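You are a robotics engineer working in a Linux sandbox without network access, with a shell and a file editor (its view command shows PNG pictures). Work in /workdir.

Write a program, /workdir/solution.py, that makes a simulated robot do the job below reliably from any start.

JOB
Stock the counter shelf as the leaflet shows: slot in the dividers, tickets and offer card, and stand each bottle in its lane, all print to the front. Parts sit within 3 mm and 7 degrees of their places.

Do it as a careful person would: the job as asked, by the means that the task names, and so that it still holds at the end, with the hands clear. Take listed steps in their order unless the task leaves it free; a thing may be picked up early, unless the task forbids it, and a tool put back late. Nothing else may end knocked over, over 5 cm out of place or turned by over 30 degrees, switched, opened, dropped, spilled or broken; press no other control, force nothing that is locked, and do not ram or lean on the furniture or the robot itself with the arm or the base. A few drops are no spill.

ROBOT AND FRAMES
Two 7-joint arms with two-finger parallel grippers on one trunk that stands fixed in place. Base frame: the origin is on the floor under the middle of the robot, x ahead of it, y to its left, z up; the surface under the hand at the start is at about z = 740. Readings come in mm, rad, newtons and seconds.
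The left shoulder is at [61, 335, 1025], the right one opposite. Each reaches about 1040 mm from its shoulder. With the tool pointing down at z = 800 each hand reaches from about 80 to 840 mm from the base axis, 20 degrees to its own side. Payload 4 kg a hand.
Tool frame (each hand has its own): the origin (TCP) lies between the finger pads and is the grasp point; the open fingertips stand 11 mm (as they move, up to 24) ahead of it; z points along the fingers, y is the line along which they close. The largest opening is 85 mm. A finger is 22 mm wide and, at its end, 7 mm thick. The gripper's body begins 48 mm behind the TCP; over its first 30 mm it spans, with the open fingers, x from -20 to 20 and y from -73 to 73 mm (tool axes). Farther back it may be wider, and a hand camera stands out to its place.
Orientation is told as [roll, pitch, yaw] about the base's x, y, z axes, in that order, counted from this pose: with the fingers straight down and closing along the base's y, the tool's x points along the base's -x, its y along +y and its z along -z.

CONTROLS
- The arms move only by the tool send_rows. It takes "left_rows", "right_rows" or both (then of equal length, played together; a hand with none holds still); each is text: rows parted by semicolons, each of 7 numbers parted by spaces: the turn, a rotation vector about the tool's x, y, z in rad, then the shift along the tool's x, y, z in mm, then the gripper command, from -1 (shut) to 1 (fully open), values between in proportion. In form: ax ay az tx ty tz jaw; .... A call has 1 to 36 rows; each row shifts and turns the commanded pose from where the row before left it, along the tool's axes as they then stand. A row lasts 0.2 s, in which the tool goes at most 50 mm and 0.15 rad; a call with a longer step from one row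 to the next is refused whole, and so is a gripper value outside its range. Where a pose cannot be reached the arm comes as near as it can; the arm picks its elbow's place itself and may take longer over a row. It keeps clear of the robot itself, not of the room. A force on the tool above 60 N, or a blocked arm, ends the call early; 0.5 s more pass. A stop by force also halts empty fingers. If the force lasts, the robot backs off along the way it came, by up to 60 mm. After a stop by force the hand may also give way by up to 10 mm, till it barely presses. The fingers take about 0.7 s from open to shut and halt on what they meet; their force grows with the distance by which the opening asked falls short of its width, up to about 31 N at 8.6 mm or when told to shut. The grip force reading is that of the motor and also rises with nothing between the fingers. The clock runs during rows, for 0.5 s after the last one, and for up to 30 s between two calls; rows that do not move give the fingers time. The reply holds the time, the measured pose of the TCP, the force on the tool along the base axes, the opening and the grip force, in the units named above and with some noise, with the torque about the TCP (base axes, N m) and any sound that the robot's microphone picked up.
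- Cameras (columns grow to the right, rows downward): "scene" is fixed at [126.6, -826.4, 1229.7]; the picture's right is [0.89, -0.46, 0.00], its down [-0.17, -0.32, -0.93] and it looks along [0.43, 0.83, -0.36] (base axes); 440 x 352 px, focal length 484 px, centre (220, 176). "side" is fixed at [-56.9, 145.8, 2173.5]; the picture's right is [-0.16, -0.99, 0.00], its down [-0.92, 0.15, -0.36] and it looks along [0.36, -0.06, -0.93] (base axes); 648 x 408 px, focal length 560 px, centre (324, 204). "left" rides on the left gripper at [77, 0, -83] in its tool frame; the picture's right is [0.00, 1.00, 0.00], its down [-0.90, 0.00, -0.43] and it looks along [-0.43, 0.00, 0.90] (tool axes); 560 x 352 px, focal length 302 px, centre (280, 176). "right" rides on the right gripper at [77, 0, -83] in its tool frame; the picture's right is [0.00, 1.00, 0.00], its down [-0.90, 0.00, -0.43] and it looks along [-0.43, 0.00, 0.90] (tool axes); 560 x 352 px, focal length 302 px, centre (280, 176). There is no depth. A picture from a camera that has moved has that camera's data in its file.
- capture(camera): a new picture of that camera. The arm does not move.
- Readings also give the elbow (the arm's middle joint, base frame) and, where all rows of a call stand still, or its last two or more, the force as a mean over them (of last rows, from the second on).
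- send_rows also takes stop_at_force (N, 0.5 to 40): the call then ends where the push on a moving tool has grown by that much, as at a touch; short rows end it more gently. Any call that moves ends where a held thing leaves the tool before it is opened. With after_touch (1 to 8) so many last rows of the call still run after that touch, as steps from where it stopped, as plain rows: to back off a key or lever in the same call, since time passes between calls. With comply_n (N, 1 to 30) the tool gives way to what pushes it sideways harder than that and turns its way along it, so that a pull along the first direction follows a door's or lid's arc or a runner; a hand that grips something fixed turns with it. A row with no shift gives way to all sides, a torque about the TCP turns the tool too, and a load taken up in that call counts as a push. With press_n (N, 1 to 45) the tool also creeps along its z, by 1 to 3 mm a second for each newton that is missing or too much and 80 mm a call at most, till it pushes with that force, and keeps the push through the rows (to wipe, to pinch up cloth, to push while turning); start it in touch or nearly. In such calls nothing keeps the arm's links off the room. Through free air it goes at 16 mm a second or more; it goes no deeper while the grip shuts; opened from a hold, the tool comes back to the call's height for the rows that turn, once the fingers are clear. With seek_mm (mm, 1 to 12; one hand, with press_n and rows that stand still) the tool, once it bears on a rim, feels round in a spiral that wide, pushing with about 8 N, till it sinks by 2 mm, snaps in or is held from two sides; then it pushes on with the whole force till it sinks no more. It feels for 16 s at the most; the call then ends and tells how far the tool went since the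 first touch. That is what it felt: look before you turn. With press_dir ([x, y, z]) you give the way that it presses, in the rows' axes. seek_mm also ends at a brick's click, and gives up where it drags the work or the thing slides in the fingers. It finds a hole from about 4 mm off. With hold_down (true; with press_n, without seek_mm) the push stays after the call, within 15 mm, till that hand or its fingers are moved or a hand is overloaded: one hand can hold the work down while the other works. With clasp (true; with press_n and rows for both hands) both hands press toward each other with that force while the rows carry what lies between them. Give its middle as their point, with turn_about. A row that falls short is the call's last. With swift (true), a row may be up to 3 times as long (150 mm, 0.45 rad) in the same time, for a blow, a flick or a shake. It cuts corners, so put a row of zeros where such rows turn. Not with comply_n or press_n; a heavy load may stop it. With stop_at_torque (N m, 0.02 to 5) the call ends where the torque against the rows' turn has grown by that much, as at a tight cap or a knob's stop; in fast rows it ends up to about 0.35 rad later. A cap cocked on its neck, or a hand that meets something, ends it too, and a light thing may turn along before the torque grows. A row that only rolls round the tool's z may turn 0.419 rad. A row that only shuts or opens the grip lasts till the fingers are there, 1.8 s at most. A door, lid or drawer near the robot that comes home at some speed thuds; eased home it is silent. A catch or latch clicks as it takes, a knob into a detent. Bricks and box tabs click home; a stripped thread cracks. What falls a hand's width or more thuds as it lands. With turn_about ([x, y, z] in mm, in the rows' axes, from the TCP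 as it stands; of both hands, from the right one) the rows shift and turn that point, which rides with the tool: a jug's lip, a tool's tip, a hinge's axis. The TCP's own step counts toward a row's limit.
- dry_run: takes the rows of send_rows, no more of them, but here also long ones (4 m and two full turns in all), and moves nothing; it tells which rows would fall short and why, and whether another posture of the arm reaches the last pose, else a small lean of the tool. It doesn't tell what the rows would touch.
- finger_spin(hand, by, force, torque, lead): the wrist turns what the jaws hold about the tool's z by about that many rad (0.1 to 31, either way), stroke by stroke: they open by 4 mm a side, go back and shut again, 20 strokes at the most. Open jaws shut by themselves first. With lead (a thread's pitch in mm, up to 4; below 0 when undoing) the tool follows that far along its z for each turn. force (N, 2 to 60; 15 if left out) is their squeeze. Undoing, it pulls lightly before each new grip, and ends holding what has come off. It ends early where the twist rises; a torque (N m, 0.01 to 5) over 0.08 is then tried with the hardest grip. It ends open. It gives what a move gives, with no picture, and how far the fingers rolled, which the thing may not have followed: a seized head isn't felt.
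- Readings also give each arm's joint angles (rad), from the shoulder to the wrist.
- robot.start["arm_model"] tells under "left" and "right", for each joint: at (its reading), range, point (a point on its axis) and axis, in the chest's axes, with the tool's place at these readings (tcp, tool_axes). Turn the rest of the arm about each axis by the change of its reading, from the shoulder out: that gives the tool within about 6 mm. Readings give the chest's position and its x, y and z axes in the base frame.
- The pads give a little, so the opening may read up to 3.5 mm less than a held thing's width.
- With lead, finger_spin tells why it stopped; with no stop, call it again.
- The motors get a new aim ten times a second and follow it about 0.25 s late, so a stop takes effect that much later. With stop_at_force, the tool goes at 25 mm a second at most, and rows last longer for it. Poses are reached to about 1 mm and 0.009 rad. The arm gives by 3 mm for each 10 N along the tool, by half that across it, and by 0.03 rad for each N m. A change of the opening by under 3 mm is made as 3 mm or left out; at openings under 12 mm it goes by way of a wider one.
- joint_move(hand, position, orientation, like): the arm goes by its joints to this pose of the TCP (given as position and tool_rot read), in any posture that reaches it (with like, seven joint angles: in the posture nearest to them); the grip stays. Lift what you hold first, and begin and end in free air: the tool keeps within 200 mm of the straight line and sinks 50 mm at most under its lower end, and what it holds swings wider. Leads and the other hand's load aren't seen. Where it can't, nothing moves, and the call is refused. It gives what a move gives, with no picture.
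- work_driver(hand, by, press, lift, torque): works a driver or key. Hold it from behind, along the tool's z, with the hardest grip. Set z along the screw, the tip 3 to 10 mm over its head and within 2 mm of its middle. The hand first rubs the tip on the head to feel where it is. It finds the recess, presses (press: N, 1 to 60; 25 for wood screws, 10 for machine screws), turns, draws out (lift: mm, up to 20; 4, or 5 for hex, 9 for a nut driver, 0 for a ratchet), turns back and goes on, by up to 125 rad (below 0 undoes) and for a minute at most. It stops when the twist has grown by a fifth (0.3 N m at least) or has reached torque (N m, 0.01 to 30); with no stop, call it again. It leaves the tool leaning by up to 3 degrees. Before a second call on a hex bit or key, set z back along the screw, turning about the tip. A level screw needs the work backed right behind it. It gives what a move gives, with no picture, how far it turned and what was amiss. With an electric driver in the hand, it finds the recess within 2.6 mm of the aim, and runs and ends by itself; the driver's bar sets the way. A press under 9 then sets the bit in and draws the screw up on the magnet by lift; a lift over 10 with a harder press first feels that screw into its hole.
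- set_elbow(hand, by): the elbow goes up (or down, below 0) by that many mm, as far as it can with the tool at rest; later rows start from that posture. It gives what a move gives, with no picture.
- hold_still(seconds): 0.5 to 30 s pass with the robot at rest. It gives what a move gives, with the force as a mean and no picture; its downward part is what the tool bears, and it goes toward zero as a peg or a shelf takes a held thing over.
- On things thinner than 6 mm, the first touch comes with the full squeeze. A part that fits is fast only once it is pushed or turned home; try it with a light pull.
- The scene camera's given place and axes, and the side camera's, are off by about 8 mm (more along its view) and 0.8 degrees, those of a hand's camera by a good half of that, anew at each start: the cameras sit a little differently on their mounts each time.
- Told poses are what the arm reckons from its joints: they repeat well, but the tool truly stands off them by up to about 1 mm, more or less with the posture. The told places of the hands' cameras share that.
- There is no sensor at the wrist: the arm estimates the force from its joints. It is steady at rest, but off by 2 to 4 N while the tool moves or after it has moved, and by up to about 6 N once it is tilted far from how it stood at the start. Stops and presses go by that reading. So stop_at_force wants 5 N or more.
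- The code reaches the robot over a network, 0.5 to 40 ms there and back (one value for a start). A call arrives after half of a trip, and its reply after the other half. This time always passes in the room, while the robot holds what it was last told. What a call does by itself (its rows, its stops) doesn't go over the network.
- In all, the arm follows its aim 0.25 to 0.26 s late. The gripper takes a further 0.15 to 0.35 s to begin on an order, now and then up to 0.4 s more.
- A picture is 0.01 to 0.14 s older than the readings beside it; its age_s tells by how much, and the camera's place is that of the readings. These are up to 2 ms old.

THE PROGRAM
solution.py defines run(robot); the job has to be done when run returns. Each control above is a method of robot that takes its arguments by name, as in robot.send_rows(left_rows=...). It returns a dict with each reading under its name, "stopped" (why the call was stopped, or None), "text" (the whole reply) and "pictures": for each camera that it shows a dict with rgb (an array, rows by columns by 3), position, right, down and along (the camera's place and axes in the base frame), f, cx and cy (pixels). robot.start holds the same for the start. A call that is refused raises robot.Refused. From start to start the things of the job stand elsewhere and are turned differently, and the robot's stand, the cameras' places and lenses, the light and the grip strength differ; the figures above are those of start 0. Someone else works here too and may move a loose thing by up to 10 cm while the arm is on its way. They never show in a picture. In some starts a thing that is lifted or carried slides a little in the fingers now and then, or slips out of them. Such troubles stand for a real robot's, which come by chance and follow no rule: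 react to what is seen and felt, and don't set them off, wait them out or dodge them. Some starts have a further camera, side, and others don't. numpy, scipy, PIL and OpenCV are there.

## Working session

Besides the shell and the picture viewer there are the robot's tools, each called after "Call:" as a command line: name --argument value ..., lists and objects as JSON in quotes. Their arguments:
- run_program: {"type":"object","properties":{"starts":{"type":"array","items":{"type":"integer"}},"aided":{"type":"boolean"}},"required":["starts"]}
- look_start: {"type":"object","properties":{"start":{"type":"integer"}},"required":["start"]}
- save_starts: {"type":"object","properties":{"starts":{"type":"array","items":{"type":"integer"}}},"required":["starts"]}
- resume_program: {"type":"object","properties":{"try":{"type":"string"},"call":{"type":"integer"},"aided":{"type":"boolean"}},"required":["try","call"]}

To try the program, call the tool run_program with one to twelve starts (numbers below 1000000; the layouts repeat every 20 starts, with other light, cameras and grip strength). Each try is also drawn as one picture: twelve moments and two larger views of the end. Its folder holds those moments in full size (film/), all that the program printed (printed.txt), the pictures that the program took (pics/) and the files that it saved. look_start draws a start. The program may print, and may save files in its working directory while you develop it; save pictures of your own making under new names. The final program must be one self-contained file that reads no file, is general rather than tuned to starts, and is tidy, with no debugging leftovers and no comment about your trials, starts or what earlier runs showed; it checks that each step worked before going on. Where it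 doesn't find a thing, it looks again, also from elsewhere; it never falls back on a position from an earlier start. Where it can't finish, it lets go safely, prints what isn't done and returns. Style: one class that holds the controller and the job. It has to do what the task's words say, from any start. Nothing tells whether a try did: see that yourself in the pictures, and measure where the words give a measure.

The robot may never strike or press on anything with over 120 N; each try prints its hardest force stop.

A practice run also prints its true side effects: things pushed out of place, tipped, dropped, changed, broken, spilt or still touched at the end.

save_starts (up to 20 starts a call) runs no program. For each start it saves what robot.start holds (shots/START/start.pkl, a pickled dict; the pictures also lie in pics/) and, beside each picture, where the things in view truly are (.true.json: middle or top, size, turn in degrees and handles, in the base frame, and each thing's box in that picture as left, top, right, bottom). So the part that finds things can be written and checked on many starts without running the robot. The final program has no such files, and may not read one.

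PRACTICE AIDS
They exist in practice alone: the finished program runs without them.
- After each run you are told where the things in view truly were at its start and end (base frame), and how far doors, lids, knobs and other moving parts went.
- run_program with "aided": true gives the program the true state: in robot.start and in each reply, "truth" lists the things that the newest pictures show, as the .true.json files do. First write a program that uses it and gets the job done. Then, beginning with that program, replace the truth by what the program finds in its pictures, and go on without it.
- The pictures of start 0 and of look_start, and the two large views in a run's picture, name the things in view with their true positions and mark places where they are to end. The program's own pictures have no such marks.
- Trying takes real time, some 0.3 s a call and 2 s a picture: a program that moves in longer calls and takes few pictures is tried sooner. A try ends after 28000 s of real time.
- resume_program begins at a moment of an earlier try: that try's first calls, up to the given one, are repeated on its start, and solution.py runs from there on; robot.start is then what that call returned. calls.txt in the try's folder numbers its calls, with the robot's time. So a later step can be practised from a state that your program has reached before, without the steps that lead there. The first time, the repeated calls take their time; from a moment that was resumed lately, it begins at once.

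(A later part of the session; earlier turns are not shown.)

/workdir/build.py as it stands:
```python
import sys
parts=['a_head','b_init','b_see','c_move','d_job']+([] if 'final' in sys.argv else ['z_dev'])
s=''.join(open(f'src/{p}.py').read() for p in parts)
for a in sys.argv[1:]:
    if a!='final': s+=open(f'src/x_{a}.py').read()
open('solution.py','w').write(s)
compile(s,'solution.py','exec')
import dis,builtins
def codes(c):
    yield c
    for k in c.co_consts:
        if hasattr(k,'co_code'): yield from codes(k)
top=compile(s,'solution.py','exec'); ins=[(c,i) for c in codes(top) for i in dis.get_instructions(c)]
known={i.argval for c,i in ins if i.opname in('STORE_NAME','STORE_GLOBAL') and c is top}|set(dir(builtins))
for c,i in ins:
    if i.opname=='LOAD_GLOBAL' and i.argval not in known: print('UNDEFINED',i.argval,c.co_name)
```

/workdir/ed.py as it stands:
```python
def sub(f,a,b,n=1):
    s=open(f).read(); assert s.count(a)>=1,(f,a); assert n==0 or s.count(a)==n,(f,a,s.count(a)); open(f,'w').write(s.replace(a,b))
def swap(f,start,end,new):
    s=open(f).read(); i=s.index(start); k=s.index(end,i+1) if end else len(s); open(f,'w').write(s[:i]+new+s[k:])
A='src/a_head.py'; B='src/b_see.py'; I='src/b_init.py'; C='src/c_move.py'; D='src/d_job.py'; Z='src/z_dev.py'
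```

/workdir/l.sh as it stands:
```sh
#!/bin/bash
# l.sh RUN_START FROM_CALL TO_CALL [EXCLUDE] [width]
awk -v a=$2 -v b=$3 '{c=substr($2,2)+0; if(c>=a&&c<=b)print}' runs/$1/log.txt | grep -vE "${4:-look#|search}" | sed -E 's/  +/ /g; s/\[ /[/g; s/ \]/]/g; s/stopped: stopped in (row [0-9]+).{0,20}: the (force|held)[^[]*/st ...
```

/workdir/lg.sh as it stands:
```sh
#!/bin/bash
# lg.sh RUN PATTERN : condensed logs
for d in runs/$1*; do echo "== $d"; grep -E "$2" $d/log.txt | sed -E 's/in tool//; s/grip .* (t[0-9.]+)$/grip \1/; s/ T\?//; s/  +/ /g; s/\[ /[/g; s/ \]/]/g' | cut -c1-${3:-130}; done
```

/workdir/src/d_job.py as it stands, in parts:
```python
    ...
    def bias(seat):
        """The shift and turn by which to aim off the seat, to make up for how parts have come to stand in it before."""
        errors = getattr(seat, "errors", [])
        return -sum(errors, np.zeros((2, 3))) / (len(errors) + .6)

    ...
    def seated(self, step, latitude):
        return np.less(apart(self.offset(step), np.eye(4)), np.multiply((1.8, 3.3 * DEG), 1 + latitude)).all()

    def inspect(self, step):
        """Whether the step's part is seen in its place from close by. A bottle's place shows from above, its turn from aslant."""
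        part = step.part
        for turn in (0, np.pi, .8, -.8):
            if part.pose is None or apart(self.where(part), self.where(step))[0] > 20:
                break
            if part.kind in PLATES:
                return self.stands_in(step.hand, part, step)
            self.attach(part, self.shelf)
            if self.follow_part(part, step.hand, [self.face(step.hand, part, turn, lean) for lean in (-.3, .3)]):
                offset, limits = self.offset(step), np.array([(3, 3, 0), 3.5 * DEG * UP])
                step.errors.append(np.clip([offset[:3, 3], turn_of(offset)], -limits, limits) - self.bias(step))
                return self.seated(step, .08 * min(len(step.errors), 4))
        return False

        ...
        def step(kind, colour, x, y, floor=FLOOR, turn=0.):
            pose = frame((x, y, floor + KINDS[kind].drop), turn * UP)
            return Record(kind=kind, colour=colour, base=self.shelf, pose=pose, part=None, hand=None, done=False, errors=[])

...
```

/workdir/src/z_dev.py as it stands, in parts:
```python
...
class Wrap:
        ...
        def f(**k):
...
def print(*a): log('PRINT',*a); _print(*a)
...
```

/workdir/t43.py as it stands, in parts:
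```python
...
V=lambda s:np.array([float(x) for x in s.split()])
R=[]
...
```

```bash
cd /workdir && cat >> t43.py <<'E'
E
sed -i 's/R.append((f\[5:17\],m\[1\],rel\[1\],off,te,aim,m\[2\],V(m\[4\])\[2\]))/R.append((f[5:17],m[1],rel[1],off,te,aim,m[2],V(m[4])[2],rel))/' t43.py; cat >> t43.py <<'E'
if len(sys.argv)>2:
  Q=[(r[3][:2]-r[5],-(r[8][3]-r[8][2])[:2],r[8][2][:2],r[2]) for r in R if r[8][3] is not None and abs(r[8][3]).max()<6]
  a,b,c=(np.array([q[k] for q in Q]) for k in range(3)); print(len(Q),a.std(0),b.std(0),(a-b).std(0),'shelf',c.std(0),'hand',(b-c).std(0),np.corrcoef(a[:,0],c[:,0])[0,1],np.corrcoef(a[:,1],c[:,1])[0,1])
  for t in (0,11,22,34,45,56):
    x=np.array([r[3][:2]-r[5] for r in R if abs(r[2][2]-t)<5]); 
    if len(x): print(t,len(x),x.mean(0),x.std(0))
  for h in ('left','right'):
    x=np.array([r[3][:2]-r[5] for r in R if r[2][0]==h]); print(h,len(x),x.mean(0),x.std(0))
  for lo,hi in ((0,15),(15,30),(30,90)):
    x=np.array([r[3][:2]-r[5] for r in R if lo<=abs((r[2][1]+90)%180-90)<hi]); print(lo,len(x),x.mean(0),x.std(0))
E
python t43.py 042 x | tail -12; ./l.sh 042_start90 480 620 "search|look" 140 | grep -E "LOWER|release|INSPECT|PICK|fit shelf" | head -40
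```

```text
[24 42 12  9  9 12 16 16  1]
66 [0.66 0.69] [0.75 0.78] [0.58 0.74] shelf [0.45 0.57] hand [0.71 0.54] 0.0758728993287352 0.20456256338409914
0 7 [-0.64 -0.13] [0.86 1.19]
11 48 [-0.63  0.12] [0.83 0.72]
22 59 [-0.75  0.05] [0.72 0.8 ]
34 26 [-0.28  0.12] [0.68 0.79]
45 1 [-1.6 -0.5] [0. 0.]
left 58 [-0.71  0.26] [0.77 0.86]
right 83 [-0.56 -0.05] [0.78 0.72]
0 86 [-0.62  0.1 ] [0.78 0.85]
15 37 [-0.7   0.17] [0.86 0.74]
30 18 [-0.45 -0.22] [0.5  0.49]
c490 fit shelf 1119/1314 b0.86 d [-0.1 -0.2 -0.] [-0. -0. -0.1] Terr [0.3 0.5 0.2] -0 tt0
c495 fit shelf 1058/1252 b0.86 d [-0.2 -0.1 0.] [-0. -0. 0.1] Terr [0.1 0.4 0.2] -0 tt0
c498 LOWER -0.3
c498 release [22.3 -67.4 146.7] y-0.1 t0.3 F [1.4, -0.4, -1.7]
c507 fit shelf 2915/3733 b0.72 d [-0.3 -0.1 -0.2] [-0. -0. -0.2] [505.8 53.3 740.] y5.6 t0.0 Terr [-0.2 0.3 -0.] -0 tt0
c507 INSPECT red bottle 4 True [0.2 1.9 -0.] [0. 0. -0.8] real 2010 cpu 118
c507 PICK blue bottle 0 blue right 0.13 [419.7 -270.2 881.5] y31.7 t0.1 grip [-8. -4.6 17.1] y-150.0 t33.7
c526 fit shelf 454/524 b0.74 d [-0.2 -0.8 -0.] [0. -0. 0.] Terr [-0.3 -0.5 0.2] -0 tt0
c529 fit shelf 411/497 b0.80 d [0.5 -0.2 0.] [0. 0. 0.1] Terr [0.2 -0.7 0.2] -0 tt0
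c534 LOWER -2.4 Terr [0.6 0.8 -2.1] 1 tt0
c534 release [21.1 136.8 144.6] y-0.1 t0.2 F [1.1, 1.8, -1.1] Terr [0.6 0.8 -2.1] 1 tt0
c542 fit shelf 1752/2132 b0.77 d [-0.5 0.6 -0.1] [-0. -0. 0.] [505.6 52.8 740.1] y5.7 t0.0 Terr [-0.4 -0.2 0.1] -0 tt0
c542 INSPECT blue bottle 0 True [0. 0.3 -0.] [0. 0. -0.8] Terr [-0.5 -0. 0.] -0 tt0 real 2127 cpu 119
c542 PICK green bottle 6 green right 0.16 [587. -236.6 882.2] y-23.6 t0.0 grip [-6.1 -1.6 17.4] y-165.0 t22.5
c557 fit shelf 814/1121 b0.77 d [0.1 0.2 -0.] [0. -0. 0.1] Terr [-0.3 -0. 0.1] -0 tt0
c562 fit shelf 944/1333 b0.77 d [0.5 -0.2 -0.] [0. -0. -0.1] Terr [0.3 -0.1 0.1] -0 tt0
c567 LOWER 0.8 Terr [1.1 1. 1.] -0 tt0
c567 release [22.4 69. 147.8] y-0.1 t0.4 F [0.8, 0.8, -1.8] Terr [1.1 1. 1.] -0 tt0
c575 fit shelf 2542/3624 b0.62 d [-0.9 0.1 -0.1] [-0. 0. -0.1] [505.4 52.9 740.1] y5.6 t0.0 Terr [-0.6 -0.1 0.1] -0 tt0
c575 INSPECT green bottle 6 True [1.6 0.2 -0.] [-0. -0. 0.4] Terr [-0.2 0.1 0.1] -0 tt0 real 2227 cpu 123
c575 PICK yellow bottle 2 yellow right 0.21 [503.3 -253.5 881.8] y141.5 t0.0 grip [-3.2 0. 16.8] y-0.0 t11.2
c591 fit shelf 1016/1232 b0.77 d [0.2 0.4 -0.1] [-0. -0. 0.] Terr [-0.5 0.2 0.1] -0 tt0
c596 fit shelf 1384/1649 b0.82 d [-0. -0.3 -0.3] [0. 0. -0.] Terr [-0.4 -0.1 -0.1] -0 tt0
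c601 LOWER -0.6 Terr [0.1 0. -0.7] 0 tt0
c601 release [20.6 0.1 146.4] y0.4 t0.0 F [1.8, 0.8, -1.8] Terr [0.1 0. -0.7] 0 tt0
c609 fit shelf 4100/4953 b0.83 d [-0.1 0.1 -0.2] [-0. 0. -0.] [505.4 53. 740.] y5.6 t0.0 Terr [-0.5 0. -0.] -0 tt0
c609 INSPECT yellow bottle 2 True [-0.2 0.3 0.] [0. 0. 0.7] Terr [-0.2 0.3 -0.] 0 tt0 real 2335 cpu 126
c609 PICK red bottle 8 red right 0.17 [287.9 296.2 760.6] y-87.8 t89.9 grip [-11.7 0. -69.7] y180.0 t70.0
```

```bash
cd /workdir && cat src/x_drop.py; cat > /tmp/e.py <<'E'
from ed import *
sub(D,"(len(errors) + .6)","(len(errors) + 2.5)")
sub(D,"self.seated(step, .08 * min(len(step.errors), 4))","self.seated(step, .05 * min(len(step.errors), 6))")
E
PYTHONPATH=. python /tmp/e.py; ./lg.sh 042_start89 "LOCATE|TOUCH|TAKEN|EXAM|HANDED|PRINT" | head -14;  ./lg.sh 042_start96 "LOCATE|TOUCH|TAKEN|EXAM|HANDED|PRINT" | head -14; grep -c REFUSED runs/042*/log.txt | tr '\n' ' '; grep -h "INSPECT.*bottle.*False" runs/042*/log.txt | sed -E 's/  +/ /g; s/Terr.*//; s/T\?.*//' | awk -F'[][]' '{split($4,a," "); if (a[3]>3||a[3]<-3) print}'
```

```text
DR=Record(arm=False,rng=np.random.default_rng(int(time.time())))
_move=Dev.move; _pick=Dev.pick; _adv=Dev.advance
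def pick(s,part,grip):
    _pick(s,part,grip); DR.arm=not hasattr(part,'dropped') and DR.rng.random()<{'divider':.12,'ticket':.12,'card':.4,'bottle':.12}[part.kind]
def move(s,hand,poses):
    if not (DR.arm and hand.load and len(poses)>12): return _move(s,hand,poses)
    DR.arm=False; hand.load.dropped=1; k=DR.rng.integers(3,13); poses=np.array([*poses,*[poses[-1]]*4])[:k+4]; a=s.rows(hand,poses); hand.jaw=hand.hold.gap/42.5-1
    s.read(s.robot.send_rows(**{hand.name+'_rows':';'.join(a[:k]+s.rows(hand,poses)[k:])})); log('DROP',hand.load.name,k,desc(poses[k+1]))
    s.lose(hand.load); hand.load=None; raise RuntimeError('dropped')
Dev.pick=pick; Dev.move=move
== runs/042_start89
 373 c196 PRINT Setback: the left hand has lost its part
 757 c423 PRINT Setback: the left hand has lost its part
 967 c553 PRINT Setback: the right hand has lost its part
== runs/042_start96
 415 c222 PRINT Setback: the left hand has lost its part
 473 c253 LOCATE ticket 0 green [530.7 97.4 741.7] y7.9 t86.6 slope 4 Terr [-0.5 -0.6 0.7] -0 tt90 #43
 496 c262 TOUCH left gap 64.5 tilt 3 at [-0.2 0. 2.5] F [1.6, -0.2, 1.9] Terr [0.2 -0.5 0.9] -0 tt90
 500 c264 TAKEN (55.7, 19.0) 55.7 True
 526 c272 EXAMINE left 55.7 False [-0. -1.1 0.7] [-0.5 9.4 -1.4] Terr [-0.5 1.1 -0.5] 1 tt125 #46
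 587 c288 HANDED right 2.0 [0. -11.2 17.5] y-90.0 t15.0
 608 c299 EXAMINE right 2.0 True [0. 0.1 -2.1] [0.9 -0. -0.] Terr [-0.2 1.1 -1.5] -1 tt37 #48
1226 c654 PRINT Setback: the right hand has lost its part
runs/042_start100/log.txt:0 runs/042_start88/log.txt:0 runs/042_start89/log.txt:0 runs/042_start90/log.txt:0 runs/042_start91/log.txt:0 runs/042_start92/log.txt:0 runs/042_start93/log.txt:0 runs/042_start94/log.txt:0 runs/042_start95/log.txt:0 runs/042_start96/log.txt:0 runs/042_start97/log.txt:0 runs/042_start98/log.txt:0 1091 c627 INSPECT yellow bottle 2 False [-0.5 -0.3 -0. ] [ 0. 0. -3.9] 
1368 c784 INSPECT red bottle 8 False [0.6 1.5 0. ] [ 0. -0. -5.1] 
1128 c658 INSPECT yellow bottle 2 False [-2.3 0.9 -0. ] [-0. 0. 5.5] 
1296 c753 INSPECT red bottle 4 False [ 0. -0.1 -0. ] [-0. 0. 5.1] 
 946 c537 INSPECT yellow bottle 2 False [-1.4 -1.2 -0. ] [-0. 0. 4.7] 
1117 c634 INSPECT red bottle 9 False [-1.8 0.9 -0. ] [ 0. 0. -3.5] 
1033 c543 INSPECT red bottle 3 False [-0.3 -0.3 -0. ] [-0. 0. 3.9] 
```

```bash
cd /workdir && sed -i "s/{'divider':.12,'ticket':.12,'card':.4,'bottle':.12}/{'divider':.2,'ticket':.2,'card':.15,'bottle':.08}/; s/k=DR.rng.integers(3,13)/k=DR.rng.integers(6,min(len(poses),24))/" src/x_drop.py && python build.py drop; df -h . | tail -1
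```

```text
/dev/vda        252G   14G   68G  17% /
```

Call:
run_program --starts '[101,102,103,104,105,106,107,99,120,108]' --aided true

```text
start 101: the program ran to its end; ended at 2191 s after 1170 calls; force stops 0; side effects: none; picture: runs/043_start101/film.png
truly, at the start (base frame, mm): counter shelf middle [620.0, 19.0, 827.0], turned -94.0 degrees; shelf divider middle [440.0, 192.0, 776.0], turned -96.0 degrees; shelf divider middle [478.0, 188.0, 776.0], turned -96.0 degrees; shelf divider middle [429.0, 91.0, 776.0], turned -96.0 degrees; shelf divider middle [466.0, 86.0, 776.0], turned -96.0 degrees; shelf ticket middle [447.0, -95.0, 768.0], turned -96.0 degrees; shelf ticket middle [418.0, -11.0, 768.0], turned -96.0 degrees; shelf ticket middle [489.0, -59.0, 768.0], turned -96.0 degrees; shelf ticket middle [409.0, -90.0, 768.0], turned -96.0 degrees; shelf ticket middle [455.0, -15.0, 768.0], turned -96.0 degrees; special offer card middle [510.0, 133.0, 787.0], turned -96.0 degrees; small toilet gel bottle middle [484.0, -230.0, 819.0], turned -73.0 degrees; small toilet gel bottle middle [582.0, -335.0, 819.0], turned -103.0 degrees; small floor cleaner bottle middle [480.0, -326.0, 819.0], turned -18.0 degrees; small floor cleaner bottle middle [665.0, -232.0, 819.0], turned -146.0 degrees; small dish liquid bottle middle [569.0, -234.0, 819.0], turned 37.0 degrees
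truly, at the end (base frame, mm): counter shelf middle [620.0, 19.0, 827.0], turned -94.0 degrees; shelf divider middle [614.0, -83.0, 776.0], turned -4.0 degrees; shelf divider middle [627.0, 120.0, 776.0], turned -4.0 degrees; shelf divider middle [618.0, -15.0, 776.0], turned -4.0 degrees; shelf divider middle [622.0, 53.0, 776.0], turned -4.0 degrees; shelf ticket middle [562.0, 159.0, 768.0], turned -94.0 degrees; shelf ticket middle [559.0, 90.0, 768.0], turned -94.0 degrees; shelf ticket middle [554.0, 24.0, 768.0], turned -94.0 degrees; shelf ticket middle [546.0, -112.0, 768.0], turned -94.0 degrees; shelf ticket middle [550.0, -44.0, 768.0], turned -94.0 degrees; special offer card middle [686.0, 14.0, 940.0], turned -94.0 degrees; small toilet gel bottle middle [648.0, 151.0, 823.0], turned -94.0 degrees; small toilet gel bottle middle [608.0, 155.0, 823.0], turned -94.0 degrees; small floor cleaner bottle middle [606.0, 88.0, 823.0], turned -94.0 degrees; small floor cleaner bottle middle [644.0, 86.0, 823.0], turned -93.0 degrees; small dish liquid bottle middle [642.0, 18.0, 823.0], turned -93.0 degrees
Setback: dropped
Setback: dropped

start 102: the program ran to its end; ended at 1942 s after 1036 calls; force stops 0; side effects: none; picture: runs/043_start102/film.png
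truly, at the start (base frame, mm): counter shelf middle [596.0, 27.0, 827.0], turned -85.0 degrees; shelf divider middle [381.0, 161.0, 776.0], turned -88.0 degrees; shelf divider middle [419.0, 162.0, 776.0], turned -88.0 degrees; shelf divider middle [384.0, 59.0, 776.0], turned -88.0 degrees; shelf divider middle [422.0, 60.0, 776.0], turned -88.0 degrees; shelf ticket middle [427.0, -122.0, 768.0], turned -88.0 degrees; shelf ticket middle [387.0, -43.0, 768.0], turned -88.0 degrees; shelf ticket middle [464.0, -81.0, 768.0], turned -88.0 degrees; shelf ticket middle [389.0, -123.0, 768.0], turned -88.0 degrees; shelf ticket middle [425.0, -42.0, 768.0], turned -88.0 degrees; special offer card middle [458.0, 112.0, 787.0], turned -88.0 degrees; small toilet gel bottle middle [449.0, -236.0, 819.0], turned -24.0 degrees; small toilet gel bottle middle [551.0, -337.0, 819.0], turned 111.0 degrees; small floor cleaner bottle middle [466.0, -338.0, 819.0], turned -14.0 degrees; small floor cleaner bottle middle [634.0, -240.0, 819.0], turned -124.0 degrees; small dish liquid bottle middle [549.0, -241.0, 819.0], turned 41.0 degrees
truly, at the end (base frame, mm): counter shelf middle [596.0, 27.0, 827.0], turned -85.0 degrees; shelf divider middle [605.0, -75.0, 776.0], turned 5.0 degrees; shelf divider middle [587.0, 129.0, 776.0], turned 5.0 degrees; shelf divider middle [600.0, -7.0, 776.0], turned 5.0 degrees; shelf divider middle [593.0, 61.0, 776.0], turned 5.0 degrees; shelf ticket middle [517.0, 157.0, 768.0], turned -85.0 degrees; shelf ticket middle [524.0, 90.0, 768.0], turned -84.0 degrees; shelf ticket middle [530.0, 22.0, 768.0], turned -85.0 degrees; shelf ticket middle [542.0, -114.0, 768.0], turned -85.0 degrees; shelf ticket middle [537.0, -47.0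, 768.0], turned -85.0 degrees; special offer card middle [662.0, 33.0, 940.0], turned -85.0 degrees; small toilet gel bottle middle [605.0, 165.0, 823.0], turned -85.0 degrees; small toilet gel bottle middle [564.0, 161.0, 823.0], turned -85.0 degrees; small floor cleaner bottle middle [568.0, 92.0, 823.0], turned -86.0 degrees; small floor cleaner bottle middle [610.0, 97.0, 823.0], turned -84.0 degrees; small dish liquid bottle middle [617.0, 29.0, 823.0], turned -84.0 degrees
Setback: the left hand has lost its part
Setback: dropped
Setback: dropped
Setback: the left hand has lost its part

start 103: the program ran to its end; ended at 400 s after 181 calls; force stops 0; side effects: divider on the floor; picture: runs/043_start103/film.png
truly, at the start (base frame, mm): counter shelf middle [519.0, -35.0, 827.0], turned -77.0 degrees; shelf divider middle [303.0, 84.0, 776.0], turned -86.0 degrees; shelf divider middle [341.0, 87.0, 776.0], turned -86.0 degrees; shelf divider middle [310.0, -18.0, 776.0], turned -86.0 degrees; shelf divider middle [348.0, -15.0, 776.0], turned -86.0 degrees; shelf ticket middle [361.0, -196.0, 768.0], turned -86.0 degrees; shelf ticket middle [317.0, -119.0, 768.0], turned -86.0 degrees; shelf ticket middle [396.0, -154.0, 768.0], turned -86.0 degrees; shelf ticket middle [323.0, -199.0, 768.0], turned -86.0 degrees; shelf ticket middle [355.0, -117.0, 768.0], turned -86.0 degrees; special offer card middle [382.0, 39.0, 787.0], turned -86.0 degrees; small toilet gel bottle middle [386.0, -336.0, 819.0], turned -68.0 degrees; small toilet gel bottle middle [475.0, -429.0, 819.0], turned 112.0 degrees; small floor cleaner bottle middle [396.0, -450.0, 819.0], turned 86.0 degrees; small floor cleaner bottle middle [556.0,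 -329.0, 819.0], turned -123.0 degrees; small dish liquid bottle middle [455.0, -310.0, 819.0], turned -140.0 degrees
truly, at the end (base frame, mm): counter shelf middle [519.0, -35.0, 827.0], turned -77.0 degrees; shelf divider middle [303.0, 84.0, 776.0], turned -86.0 degrees; shelf divider middle [310.0, -18.0, 776.0], turned -86.0 degrees; shelf divider middle [348.0, -15.0, 776.0], turned -86.0 degrees; shelf ticket middle [361.0, -196.0, 768.0], turned -86.0 degrees; shelf ticket middle [317.0, -119.0, 768.0], turned -86.0 degrees; shelf ticket middle [396.0, -154.0, 768.0], turned -86.0 degrees; shelf ticket middle [323.0, -199.0, 768.0], turned -86.0 degrees; shelf ticket middle [355.0, -117.0, 768.0], turned -86.0 degrees; special offer card middle [382.0, 39.0, 787.0], turned -86.0 degrees; small toilet gel bottle middle [386.0, -336.0, 819.0], turned -68.0 degrees; small toilet gel bottle middle [475.0, -429.0, 819.0], turned 112.0 degrees; small floor cleaner bottle middle [396.0, -450.0, 819.0], turned 86.0 degrees; small floor cleaner bottle middle [556.0, -329.0, 819.0], turned -123.0 degrees; small dish liquid bottle middle [455.0, -310.0, 819.0], turned -140.0 degrees; small dish liquid bottle middle [560.0, -425.0, 819.0], turned -168.0 degrees
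Setback: dropped
Stopped, as the divider 1 is nowhere to be seen. Not done: divider, divider, divider, divider, blue ticket, green ticket, yellow ticket, red ticket, red ticket, red bottle, red bottle, blue bottle, green bottle, yellow bottle, red bottle, red bottle, blue bottle, green bottle, yellow bottle, card.

start 104: the program ran to its end; ended at 4937 s after 2234 calls; force stops 0; side effects: none; picture: runs/043_start104/film.png
truly, at the start (base frame, mm): counter shelf middle [528.0, 38.0, 827.0], turned -94.0 degrees; shelf divider middle [351.0, 160.0, 776.0], turned -100.0 degrees; shelf divider middle [389.0, 154.0, 776.0], turned -100.0 degrees; shelf divider middle [334.0, 60.0, 776.0], turned -100.0 degrees; shelf divider middle [371.0, 53.0, 776.0], turned -100.0 degrees; shelf ticket middle [340.0, -126.0, 768.0], turned -100.0 degrees; shelf ticket middle [316.0, -41.0, 768.0], turned -100.0 degrees; shelf ticket middle [384.0, -93.0, 768.0], turned -100.0 degrees; shelf ticket middle [302.0, -119.0, 768.0], turned -100.0 degrees; shelf ticket middle [353.0, -47.0, 768.0], turned -100.0 degrees; special offer card middle [417.0, 97.0, 787.0], turned -100.0 degrees; small toilet gel bottle middle [366.0, -259.0, 819.0], turned -72.0 degrees; small toilet gel bottle middle [448.0, -357.0, 819.0], turned 108.0 degrees; small floor cleaner bottle middle [363.0, -355.0, 819.0], turned -17.0 degrees; small floor cleaner bottle middle [536.0, -264.0, 819.0], turned -127.0 degrees; small dish liquid bottle middle [451.0, -261.0, 819.0], turned 38.0 degrees
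truly, at the end (base frame, mm): counter shelf middle [528.0, 38.0, 827.0], turned -94.0 degrees; shelf divider middle [520.0, -64.0, 776.0], turned -4.0 degrees; shelf divider middle [534.0, 140.0, 776.0], turned -4.0 degrees; shelf divider middle [525.0, 3.0, 776.0], turned -4.0 degrees; shelf divider middle [531.0, 71.0, 776.0], turned -4.0 degrees; shelf ticket middle [471.0, 179.0, 768.0], turned -94.0 degrees; shelf ticket middle [467.0, 111.0, 768.0], turned -94.0 degrees; shelf ticket middle [460.0, 43.0, 768.0], turned -94.0 degrees; shelf ticket middle [452.0, -94.0, 768.0], turned -94.0 degrees; shelf ticket middle [457.0, -26.0, 768.0], turned -94.0 degrees; special offer card middle [416.0, 97.0, 787.0], turned -100.0 degrees; small toilet gel bottle middle [559.0, 172.0, 823.0], turned -93.0 degrees; small toilet gel bottle middle [525.0, 33.0, 824.0], turned -116.0 degrees; small floor cleaner bottle middle [363.0, -354.0, 819.0], turned -17.0 degrees; small floor cleaner bottle middle [554.0, 103.0, 823.0], turned -94.0 degrees; small dish liquid bottle middle [561.0, 26.0, 825.0], turned -111.0 degrees
Setback: dropped
Setback: the fingers met something at the red bottle 9
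Setback: dropped
Setback: the left hand finds no way
Setback: the right hand finds no way
Setback: the right hand finds no way
Stopped, as there were too many setbacks. Not done: blue bottle, green bottle, yellow bottle, card.

start 105: the program ran to its end; ended at 2133 s after 1127 calls; force stops 0; side effects: none; picture: runs/043_start105/film.png
truly, at the start (base frame, mm): counter shelf middle [559.0, -101.0, 827.0], turned -103.0 degrees; shelf divider middle [355.0, 43.0, 776.0], turned -95.0 degrees; shelf divider middle [392.0, 39.0, 776.0], turned -95.0 degrees; shelf divider middle [345.0, -59.0, 776.0], turned -95.0 degrees; shelf divider middle [383.0, -63.0, 776.0], turned -95.0 degrees; shelf ticket middle [366.0, -244.0, 768.0], turned -95.0 degrees; shelf ticket middle [335.0, -161.0, 768.0], turned -95.0 degrees; shelf ticket middle [407.0, -208.0, 768.0], turned -95.0 degrees; shelf ticket middle [328.0, -240.0, 768.0], turned -95.0 degrees; shelf ticket middle [373.0, -164.0, 768.0], turned -95.0 degrees; special offer card middle [425.0, -15.0, 787.0], turned -95.0 degrees; small toilet gel bottle middle [400.0, -386.0, 819.0], turned -69.0 degrees; small toilet gel bottle middle [487.0, -480.0, 819.0], turned 111.0 degrees; small floor cleaner bottle middle [402.0, -482.0, 819.0], turned -14.0 degrees; small floor cleaner bottle middle [570.0, -382.0, 819.0], turned -124.0 degrees; small dish liquid bottle middle [480.0, -360.0, 819.0], turned -158.0 degrees
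truly, at the end (base frame, mm): counter shelf middle [559.0, -101.0, 827.0], turned -103.0 degrees; shelf divider middle [535.0, -200.0, 776.0], turned -13.0 degrees; shelf divider middle [582.0, -1.0, 776.0], turned -13.0 degrees; shelf divider middle [551.0, -134.0, 776.0], turned -13.0 degrees; shelf divider middle [566.0, -68.0, 776.0], turned -13.0 degrees; shelf ticket middle [525.0, 46.0, 768.0], turned -103.0 degrees; shelf ticket middle [510.0, -19.0, 768.0], turned -103.0 degrees; shelf ticket middle [494.0, -86.0, 768.0], turned -103.0 degrees; shelf ticket middle [463.0, -218.0, 768.0], turned -103.0 degrees; shelf ticket middle [479.0, -151.0, 768.0], turned -103.0 degrees; special offer card middle [623.0, -116.0, 940.0], turned -103.0 degrees; small toilet gel bottle middle [609.0, 27.0, 823.0], turned -103.0 degrees; small toilet gel bottle middle [570.0, 36.0, 823.0], turned -104.0 degrees; small floor cleaner bottle middle [554.0, -31.0, 823.0], turned -103.0 degrees; small floor cleaner bottle middle [595.0, -38.0, 823.0], turned -106.0 degrees; small dish liquid bottle middle [578.0, -104.0, 823.0], turned -103.0 degrees
Setback: dropped
Setback: dropped
Setback: the right hand finds no way
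Setback: dropped

start 106: the program ran to its end; ended at 1876 s after 999 calls; force stops 0; side effects: none; picture: runs/043_start106/film.png
truly, at the start (base frame, mm): counter shelf middle [631.0, 41.0, 827.0], turned -87.0 degrees; shelf divider middle [407.0, 127.0, 776.0], turned -83.0 degrees; shelf divider middle [445.0, 131.0, 776.0], turned -83.0 degrees; shelf divider middle [419.0, 26.0, 776.0], turned -83.0 degrees; shelf divider middle [457.0, 30.0, 776.0], turned -83.0 degrees; shelf ticket middle [478.0, -151.0, 768.0], turned -83.0 degrees; shelf ticket middle [431.0, -76.0, 768.0], turned -83.0 degrees; shelf ticket middle [511.0, -107.0, 768.0], turned -83.0 degrees; shelf ticket middle [441.0, -155.0, 768.0], turned -83.0 degrees; shelf ticket middle [469.0, -71.0, 768.0], turned -83.0 degrees; special offer card middle [489.0, 85.0, 787.0], turned -83.0 degrees; small toilet gel bottle middle [529.0, -291.0, 819.0], turned -56.0 degrees; small toilet gel bottle middle [634.0, -364.0, 819.0], turned 124.0 degrees; small floor cleaner bottle middle [551.0, -384.0, 819.0], turned -1.0 degrees; small floor cleaner bottle middle [694.0, -251.0, 819.0], turned -111.0 degrees; small dish liquid bottle middle [612.0, -271.0, 819.0], turned 54.0 degrees
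truly, at the end (base frame, mm): counter shelf middle [631.0, 41.0, 827.0], turned -87.0 degrees; shelf divider middle [635.0, -60.0, 776.0], turned 3.0 degrees; shelf divider middle [625.0, 143.0, 776.0], turned 3.0 degrees; shelf divider middle [632.0, 7.0, 776.0], turned 3.0 degrees; shelf divider middle [628.0, 76.0, 776.0], turned 3.0 degrees; shelf ticket middle [558.0, 175.0, 768.0], turned -87.0 degrees; shelf ticket middle [562.0, 107.0, 768.0], turned -87.0 degrees; shelf ticket middle [565.0, 39.0, 768.0], turned -88.0 degrees; shelf ticket middle [571.0, -97.0, 768.0], turned -88.0 degrees; shelf ticket middle [568.0, -30.0, 768.0], turned -87.0 degrees; special offer card middle [697.0, 45.0, 940.0], turned -87.0 degrees; small toilet gel bottle middle [646.0, 179.0, 823.0], turned -86.0 degrees; small toilet gel bottle middle [605.0, 178.0, 823.0], turned -88.0 degrees; small floor cleaner bottle middle [607.0, 109.0, 823.0], turned -87.0 degrees; small floor cleaner bottle middle [649.0, 111.0, 823.0], turned -85.0 degrees; small dish liquid bottle middle [651.0, 43.0, 823.0], turned -87.0 degrees
Setback: dropped
Setback: dropped

start 107: the program ran to its end; ended at 1244 s after 518 calls; force stops 0; side effects: none; picture: runs/043_start107/film.png
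truly, at the start (base frame, mm): counter shelf middle [548.0, 54.0, 827.0], turned -90.0 degrees; shelf divider middle [340.0, 172.0, 776.0], turned -88.0 degrees; shelf divider middle [378.0, 173.0, 776.0], turned -88.0 degrees; shelf divider middle [343.0, 70.0, 776.0], turned -88.0 degrees; shelf divider middle [381.0, 71.0, 776.0], turned -88.0 degrees; shelf ticket middle [386.0, -111.0, 768.0], turned -88.0 degrees; shelf ticket middle [346.0, -32.0, 768.0], turned -88.0 degrees; shelf ticket middle [423.0, -70.0, 768.0], turned -88.0 degrees; shelf ticket middle [348.0, -112.0, 768.0], turned -88.0 degrees; shelf ticket middle [383.0, -31.0, 768.0], turned -88.0 degrees; special offer card middle [417.0, 123.0, 787.0], turned -88.0 degrees; small toilet gel bottle middle [437.0, -245.0, 819.0], turned -69.0 degrees; small toilet gel bottle middle [525.0, -339.0, 819.0], turned 111.0 degrees; small floor cleaner bottle middle [440.0, -341.0, 819.0], turned -14.0 degrees; small floor cleaner bottle middle [607.0, -241.0, 819.0], turned -124.0 degrees; small dish liquid bottle middle [514.0, -222.0, 819.0], turned 71.0 degrees
truly, at the end (base frame, mm): counter shelf middle [548.0, 54.0, 827.0], turned -90.0 degrees; shelf divider middle [340.0, 171.0, 776.0], turned -88.0 degrees; shelf divider middle [547.0, 156.0, 776.0], turned 0.0 degrees; shelf divider middle [343.0, 70.0, 776.0], turned -89.0 degrees; shelf divider middle [545.0, 89.0, 785.0], turned 0.0 degrees; shelf ticket middle [386.0, -111.0, 768.0], turned -89.0 degrees; shelf ticket middle [346.0, -32.0, 768.0], turned -89.0 degrees; shelf ticket middle [423.0, -70.0, 768.0], turned -89.0 degrees; shelf ticket middle [348.0, -112.0, 768.0], turned -89.0 degrees; shelf ticket middle [384.0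, -31.0, 768.0], turned -89.0 degrees; special offer card middle [419.0, 123.0, 787.0], turned -89.0 degrees; small toilet gel bottle middle [437.0, -245.0, 819.0], turned -69.0 degrees; small toilet gel bottle middle [525.0, -339.0, 819.0], turned 111.0 degrees; small floor cleaner bottle middle [440.0, -341.0, 819.0], turned -14.0 degrees; small floor cleaner bottle middle [607.0, -241.0, 819.0], turned -124.0 degrees; small dish liquid bottle middle [514.0, -222.0, 819.0], turned 71.0 degrees
Setback: dropped
Setback: dropped
Stopped, as the divider 3 is nowhere to be seen. Not done: divider, divider, divider, blue ticket, green ticket, yellow ticket, red ticket, red ticket, red bottle, red bottle, blue bottle, green bottle, yellow bottle, red bottle, red bottle, blue bottle, green bottle, yellow bottle, card.

start 99: the program ran to its end; ended at 2813 s after 1408 calls; force stops 0; side effects: none; picture: runs/043_start99/film.png
truly, at the start (base frame, mm): counter shelf middle [594.0, 31.0, 827.0], turned -89.0 degrees; shelf divider middle [362.0, 150.0, 776.0], turned -84.0 degrees; shelf divider middle [400.0, 154.0, 776.0], turned -84.0 degrees; shelf divider middle [373.0, 49.0, 776.0], turned -84.0 degrees; shelf divider middle [410.0, 53.0, 776.0], turned -84.0 degrees; shelf ticket middle [430.0, -128.0, 768.0], turned -84.0 degrees; shelf ticket middle [384.0, -53.0, 768.0], turned -84.0 degrees; shelf ticket middle [463.0, -85.0, 768.0], turned -84.0 degrees; shelf ticket middle [392.0, -132.0, 768.0], turned -84.0 degrees; shelf ticket middle [421.0, -49.0, 768.0], turned -84.0 degrees; special offer card middle [443.0, 107.0, 787.0], turned -84.0 degrees; small toilet gel bottle middle [463.0, -256.0, 819.0], turned -69.0 degrees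; small toilet gel bottle middle [550.0, -350.0, 819.0], turned 111.0 degrees; small floor cleaner bottle middle [474.0, -334.0, 819.0], turned 151.0 degrees; small floor cleaner bottle middle [642.0, -270.0, 819.0], turned -160.0 degrees; small dish liquid bottle middle [537.0, -261.0, 819.0], turned -31.0 degrees
truly, at the end (base frame, mm): counter shelf middle [594.0, 31.0, 827.0], turned -89.0 degrees; shelf divider middle [595.0, -71.0, 776.0], turned 1.0 degrees; shelf divider middle [591.0, 133.0, 776.0], turned -179.0 degrees; shelf divider middle [595.0, -3.0, 776.0], turned 1.0 degrees; shelf divider middle [593.0, 65.0, 776.0], turned 1.0 degrees; shelf ticket middle [526.0, 167.0, 768.0], turned -89.0 degrees; shelf ticket middle [527.0, 99.0, 768.0], turned -89.0 degrees; shelf ticket middle [528.0, 30.0, 768.0], turned -89.0 degrees; shelf ticket middle [530.0, -106.0, 768.0], turned -89.0 degrees; shelf ticket middle [529.0, -38.0, 768.0], turned -89.0 degrees; special offer card middle [660.0, 33.0, 940.0], turned -89.0 degrees; small toilet gel bottle middle [613.0, 168.0, 823.0], turned -90.0 degrees; small toilet gel bottle middle [571.0, 168.0, 823.0], turned -89.0 degrees; small floor cleaner bottle middle [573.0, 100.0, 823.0], turned -89.0 degrees; small floor cleaner bottle middle [614.0, 98.0, 823.0], turned -91.0 degrees; small dish liquid bottle middle [616.0, 32.0, 823.0], turned -90.0 degrees
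Setback: the left hand has lost its part
Setback: the left hand has lost its part
Setback: dropped
Setback: dropped
Setback: dropped

start 120: the program ran to its end; ended at 1367 s after 584 calls; force stops 0; side effects: divider on the floor; picture: runs/043_start120/film.png
truly, at the start (base frame, mm): counter shelf middle [577.0, 26.0, 827.0], turned 85.0 degrees; shelf divider middle [340.0, 150.0, 776.0], turned -84.0 degrees; shelf divider middle [378.0, 154.0, 776.0], turned -84.0 degrees; shelf divider middle [351.0, 49.0, 776.0], turned -84.0 degrees; shelf divider middle [388.0, 53.0, 776.0], turned -84.0 degrees; shelf ticket middle [408.0, -128.0, 768.0], turned -84.0 degrees; shelf ticket middle [362.0, -52.0, 768.0], turned -84.0 degrees; shelf ticket middle [441.0, -84.0, 768.0], turned -84.0 degrees; shelf ticket middle [370.0, -132.0, 768.0], turned -84.0 degrees; shelf ticket middle [399.0, -48.0, 768.0], turned -84.0 degrees; special offer card middle [421.0, 108.0, 787.0], turned -84.0 degrees; small toilet gel bottle middle [452.0, -243.0, 819.0], turned -64.0 degrees; small toilet gel bottle middle [547.0, -329.0, 819.0], turned 116.0 degrees; small floor cleaner bottle middle [462.0, -338.0, 819.0], turned -9.0 degrees; small floor cleaner bottle middle [621.0, -224.0, 819.0], turned -119.0 degrees; small dish liquid bottle middle [546.0, -216.0, 819.0], turned -130.0 degrees
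truly, at the end (base frame, mm): counter shelf middle [577.0, 26.0, 827.0], turned 85.0 degrees; shelf divider middle [580.0, 59.0, 776.0], turned 175.0 degrees; shelf divider middle [574.0, -8.0, 776.0], turned 175.0 degrees; shelf divider middle [568.0, -76.0, 776.0], turned -5.0 degrees; shelf ticket middle [408.0, -128.0, 768.0], turned -84.0 degrees; shelf ticket middle [361.0, -53.0, 768.0], turned -84.0 degrees; shelf ticket middle [441.0, -84.0, 768.0], turned -84.0 degrees; shelf ticket middle [370.0, -132.0, 768.0], turned -84.0 degrees; shelf ticket middle [399.0, -48.0, 768.0], turned -84.0 degrees; special offer card middle [420.0, 108.0, 787.0], turned -84.0 degrees; small toilet gel bottle middle [452.0, -243.0, 819.0], turned -64.0 degrees; small toilet gel bottle middle [547.0, -329.0, 819.0], turned 116.0 degrees; small floor cleaner bottle middle [462.0, -338.0, 819.0], turned -9.0 degrees; small floor cleaner bottle middle [621.0, -224.0, 819.0], turned -119.0 degrees; small dish liquid bottle middle [546.0, -216.0, 819.0], turned -130.0 degrees; small dish liquid bottle middle [631.0, -319.0, 819.0], turned -164.0 degrees
Setback: dropped
Setback: dropped
Setback: dropped
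Setback: the right hand has lost its part
Stopped, as the divider 0 is nowhere to be seen. Not done: divider, blue ticket, green ticket, yellow ticket, red ticket, red ticket, red bottle, red bottle, blue bottle, green bottle, yellow bottle, red bottle, red bottle, blue bottle, green bottle, yellow bottle, card.

start 108: the program ran to its end; ended at 2278 s after 1212 calls; force stops 0; side effects: none; picture: runs/043_start108/film.png
truly, at the start (base frame, mm): counter shelf middle [551.0, -22.0, 827.0], turned -95.0 degrees; shelf divider middle [342.0, 147.0, 776.0], turned -93.0 degrees; shelf divider middle [380.0, 144.0, 776.0], turned -93.0 degrees; shelf divider middle [336.0, 45.0, 776.0], turned -93.0 degrees; shelf divider middle [374.0, 43.0, 776.0], turned -93.0 degrees; shelf ticket middle [364.0, -139.0, 768.0], turned -93.0 degrees; shelf ticket middle [330.0, -57.0, 768.0], turned -93.0 degrees; shelf ticket middle [404.0, -101.0, 768.0], turned -93.0 degrees; shelf ticket middle [326.0, -137.0, 768.0], turned -93.0 degrees; shelf ticket middle [368.0, -59.0, 768.0], turned -93.0 degrees; special offer card middle [415.0, 91.0, 787.0], turned -93.0 degrees; small toilet gel bottle middle [402.0, -242.0, 819.0], turned 39.0 degrees; small toilet gel bottle middle [472.0, -367.0, 819.0], turned -14.0 degrees; small floor cleaner bottle middle [395.0, -354.0, 819.0], turned -18.0 degrees; small floor cleaner bottle middle [569.0, -267.0, 819.0], turned -128.0 degrees; small dish liquid bottle middle [490.0, -248.0, 819.0], turned 10.0 degrees
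truly, at the end (base frame, mm): counter shelf middle [551.0, -22.0, 827.0], turned -95.0 degrees; shelf divider middle [542.0, -123.0, 776.0], turned -5.0 degrees; shelf divider middle [553.0, 12.0, 776.0], turned -5.0 degrees; shelf divider middle [547.0, -55.0, 776.0], turned -5.0 degrees; shelf divider middle [559.0, 80.0, 776.0], turned -5.0 degrees; shelf ticket middle [496.0, 119.0, 768.0], turned -94.0 degrees; shelf ticket middle [490.0, 52.0, 768.0], turned -95.0 degrees; shelf ticket middle [485.0, -17.0, 768.0], turned -95.0 degrees; shelf ticket middle [473.0, -151.0, 768.0], turned -95.0 degrees; shelf ticket middle [480.0, -84.0, 768.0], turned -95.0 degrees; special offer card middle [579.0, 21.0, 907.0], turned -94.0 degrees; small toilet gel bottle middle [582.0, 112.0, 823.0], turned -95.0 degrees; small toilet gel bottle middle [542.0, 116.0, 823.0], turned -95.0 degrees; small floor cleaner bottle middle [535.0, 49.0, 823.0], turned -95.0 degrees; small floor cleaner bottle middle [578.0, 44.0, 823.0], turned -95.0 degrees; small dish liquid bottle middle [572.0, -22.0, 823.0], turned -95.0 degrees
Setback: the right hand has lost its part
Setback: the left hand has lost its part
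Setback: the right hand has lost its part
Setback: the right hand has lost its part
Setback: dropped
Stopped, as the card 0 is nowhere to be seen. Not done: card.
```

```bash
cd /workdir; ./lg.sh 043 "DROP|LOCATE|left the" 105 | awk '/^==/{n=0} {n++; if(n<=8)print}' | sed -E 's/Terr.*//; s/stopped: stopped in//; s/: the held.*//'
```

```text
== runs/043_start101
 564 c295 LOCATE ticket 4 yellow [554.4 22.1 770.2] y-3.2 t8.1 slope 82 
1462 c796  row 6 (left hand)
1462 c796 DROP red bottle 8 7 [536.9 389.3 1077.5] y84.9 t157.4
1602 c876 DROP blue bottle 5 11 [571.3 -299.8 1080.9] y167.1 t135.1
1678 c912 LOCATE blue bottle 5 blue [514.3 -413.4 776.5] y70.9 t105.1 slope 16 
== runs/043_start102
 384 c208  row 6 (left hand)
1275 c710 DROP blue bottle 0 7 [552.4 -332.6 1077.8] y65.7 t157.7
1330 c737 LOCATE blue bottle 0 blue [571.5 -341.7 805.2] y165.7 t25.7 slope 65 
1620 c852 DROP green bottle 1 11 [473.8 -309. 1082.8] y-94.9 t157.3
1711 c906  row 5 (left hand)
== runs/043_start103
 129 c56 DROP divider 1 18 [424.3 75. 987.9] y147.1 t179.9
== runs/043_start104
1237 c698 DROP red bottle 9 7 [478.3 360.2 1076.9] y65.0 t168.8
1284 c724 LOCATE red bottle 9 red [578.5 399.1 761.7] y-171.9 t90.3 slope 2 #99
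1454 c811 DROP blue bottle 0 11 [452. -340.3 1082.6] y66.4 t157.5
1513 c838 LOCATE blue bottle 0 blue [515.9 -313.2 769.8] y-146.3 t81.4 slope 9 
== runs/043_start105
 174 c80 DROP divider 3 10 [396.5 -62.8 988.1] y-89.2 t179.7
 257 c120 LOCATE divider 3 None [396.1 -63.5 776.4] y178.1 t179.8 slope 90 
 514 c260 DROP ticket 0 14 [488.2 -37.2 966.] y-102.0 t180.0
 574 c290 LOCATE ticket 0 green [502. -60. 761.7] y-12.7 t116.4 slope 26 
1863 c974 DROP yellow bottle 7 23 [535.5 -96.1 1082.2] y-178.0 t168.8
== runs/043_start106
 467 c249 DROP ticket 4 6 [510.2 -103.8 961.5] y96.7 t168.5
1069 c601 DROP red bottle 3 7 [422.4 344.1 949.9] y96.2 t159.7
1125 c627 LOCATE red bottle 3 red [423.9 360.8 761.2] y-78.0 t90.1 slope 0 #91
== runs/043_start107
 131 c57 DROP divider 1 18 [483.5 162.4 988.1] y146.5 t179.9
 275 c125 LOCATE divider 1 None [324.1 240.9 780.9] y118.7 t91.0 slope 1 
 594 c243 DROP divider 3 16 [392.5 72.3 988.1] y-106.2 t179.9
 725 c302 LOCATE divider 3 None [411.9 180.5 776.7] y-8.8 t6.9 slope 83 
== runs/043_start108
 309 c151  row 5 (right hand)
 488 c257  row 15 (left hand)
 563 c293 LOCATE ticket 4 yellow [451.7 -34.4 751.3] y57.4 t81.8 slope 16 
1050 c550  row 5 (right hand)
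1146 c611  row 5 (right hand)
1991 c1080 DROP card 0 13 [563.8 0.9 1007.] y-94.5 t168.9
== runs/043_start120
 116 c53 DROP divider 3 13 [421.5 28.8 988.] y-102.2 t179.7
 161 c76 LOCATE divider 3 None [484.3 117.4 746.9] y154.7 t83.0 slope 7 
 328 c155 DROP divider 2 10 [361.8 45.6 975.6] y-88.9 t179.7
 410 c190 LOCATE divider 2 None [363.2 46.3 776.6] y-179.0 t0.1 slope 90 
 940 c391 DROP divider 0 8 [340.9 150.6 975.5] y95.5 t179.9
1000 c422 LOCATE divider 0 None [358.3 74.1 762.2] y-157.9 t89.7 slope 0 
1043 c439  row 7 (right hand)
== runs/043_start99
 123 c56  row 7 (left hand)
 184 c87 LOCATE divider 1 None [390.2 153.9 781.8] y-173.9 t158.9 slope 69 
 480 c197  row 5 (left hand)
 638 c281 DROP divider 0 16 [478.8 40.6 975.4] y-41.6 t179.9
 686 c305 LOCATE divider 0 None [464.3 4.1 749.3] y-153.5 t90.9 slope 2 
1091 c505 DROP ticket 1 6 [420.5 -45.8 961.6] y96.1 t168.9
1167 c540 LOCATE ticket 1 red [422.4 -46.1 773.5] y-82.4 t89.9 slope 85 
```

```bash
cd /workdir && grep -vE "look#|search|  fit|stopped|held w|SOUND|DRY" runs/043_start104/log.txt | sed -E 's/  +/ /g; s/Terr.*//; s/real.*//; s/grip.*//' | awk '/DROP blue/{f=1} f' | cut -c1-105 | head -50
```

```text
1454 c811 DROP blue bottle 0 11 [ 452. -340.3 1082.6] y66.4 t157.5
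1454 c811 PRINT Setback: dropped
1472 c819 INSPECT blue bottle 0 False [0. 0. 0.] [0. 0. 0.] 
1513 c838 LOCATE blue bottle 0 blue [ 515.9 -313.2 769.8] y-146.3 t81.4 slope 9 
1540 c847 TOUCH right gap 31 tilt 17 at [ 0.2 -0.8 2.1] F [-0.8, 0.0, -1.2] 
1543 c849 TAKEN (25.2, 33.9) 25.2 True
1563 c857 EXAMINE right 25.2 True [ 2.2 -0.6 0.9] [-0.1 -0.6 1.4] 
1607 c874 HANDED left 53.2 [ -8.8 0. -65.2] y180.0 t45.0
1630 c885 EXAMINE left 53.2 True [-2.8 -0.6 -1.2] [ 0.8 1.3 -1.3] 
1678 c901 HANDED right 25.5 [11.7 0. 15.7] y-0.0 t45.0
1703 c912 EXAMINE right 25.5 True [ 1.6 -0.9 -1.8] [-0.9 -1.1 2.9] 
1755 c929 HANDED left 53.5 [ -8.8 0. -65.2] y180.0 t45.0
1778 c940 EXAMINE left 53.5 True [-2.1 -0.1 2.1] [0.9 1.4 0.1] 
1825 c956 HANDED right 25.5 [11.7 0. 15.7] y-0.0 t45.0
1850 c968 EXAMINE right 25.5 True [ 1.6 0.1 -0.1] [-0.2 -1.6 -3.5] 
1900 c985 HANDED left 53.2 [ -8.8 0. -65.2] y180.0 t45.0
1921 c996 EXAMINE left 53.2 True [-0.5 -0.4 -1. ] [0.1 0.8 1.4] 
1968 c1012 HANDED right 25.5 [11.7 0. 15.7] y-0.0 t45.0
1992 c1023 EXAMINE right 25.5 True [1.2 0.6 0.3] [ 0.1 -1.3 -1.6] 
2042 c1040 HANDED left 53.2 [ -8.8 0. -65.2] y180.0 t45.0
2068 c1051 EXAMINE left 53.2 True [-1. -0.5 -1. ] [0. 1.6 1.7] 
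2115 c1067 HANDED right 25.5 [11.7 0. 15.7] y-0.0 t45.0
2146 c1079 EXAMINE right 25.5 True [ 0.4 0.7 -0.8] [-0. -1. -1.7] 
2196 c1096 HANDED left 53.2 [ -8.8 0. -65.2] y180.0 t45.0
2218 c1107 EXAMINE left 53.2 True [-1.7 -0.6 0.7] [ 0.2 1. -0.2] 
2268 c1123 HANDED right 25.5 [11.7 0. 15.7] y-0.0 t45.0
2283 c1133 EXAMINE right 25.5 True [ 1.6 0.1 -2.8] [ 0.3 -1.3 1.8] 
2324 c1148 HANDED left 53.2 [ -8.8 0. -65.2] y180.0 t45.0
2343 c1160 EXAMINE left 53.2 True [-1.5 -0.2 2.9] [-0.4 1. -2.2] 
2385 c1175 HANDED right 25.5 [11.7 0. 15.7] y-0.0 t45.0
2402 c1185 EXAMINE right 25.5 True [ 2.8 -0.3 -2.4] [ 0. -1.7 2. ] 
2440 c1200 HANDED left 53.2 [ -8.8 0. -65.2] y180.0 t45.0
2457 c1211 EXAMINE left 53.2 True [-0.1 -0.6 2.1] [-0.1 0.5 -0.1] 
2497 c1226 HANDED right 25.5 [11.7 0. 15.7] y-0.0 t45.0
2517 c1237 EXAMINE right 25.5 True [ 1.9 0.3 -1.3] [ 0.1 -1.1 -0.2] 
2557 c1251 HANDED left 53.2 [ -8.8 0. -65.2] y180.0 t45.0
2581 c1262 EXAMINE left 53.2 True [-1.7 -0.5 1.9] [-0.4 1.1 0.2] 
2626 c1278 HANDED right 25.5 [11.7 0. 15.7] y-0.0 t45.0
2655 c1290 EXAMINE right 25.5 True [ 2.3 0.3 -1.6] [-0. -1.3 0.1] 
2707 c1307 HANDED left 53.2 [ -8.8 0. -65.2] y180.0 t45.0
2725 c1319 EXAMINE left 53.2 True [-2.4 -0.2 1.5] [-0.1 0.8 -0.1] 
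2769 c1334 HANDED right 25.5 [11.7 0. 15.7] y-0.0 t45.0
2795 c1345 EXAMINE right 25.5 True [ 1.2 0.6 -2.6] [ 0.1 -1. -0. ] 
2841 c1361 HANDED left 53.2 [ -8.8 0. -65.2] y180.0 t45.0
2858 c1372 EXAMINE left 53.2 True [-2.5 -0.3 2.5] [-0.6 1. 0.7] 
2898 c1387 HANDED right 25.5 [11.7 0. 15.7] y-0.0 t45.0
2915 c1397 EXAMINE right 25.5 True [ 3.6 -0.3 -2.7] [-0.5 -1.4 1. ] 
2954 c1412 HANDED left 53.2 [ -8.8 0. -65.2] y180.0 t45.0
2979 c1423 EXAMINE left 53.2 True [-3. -0.5 2.6] [ 0.6 1.2 -1.7] 
3027 c1439 HANDED right 25.5 [11.7 0. 15.7] y-0.0 t45.0
```

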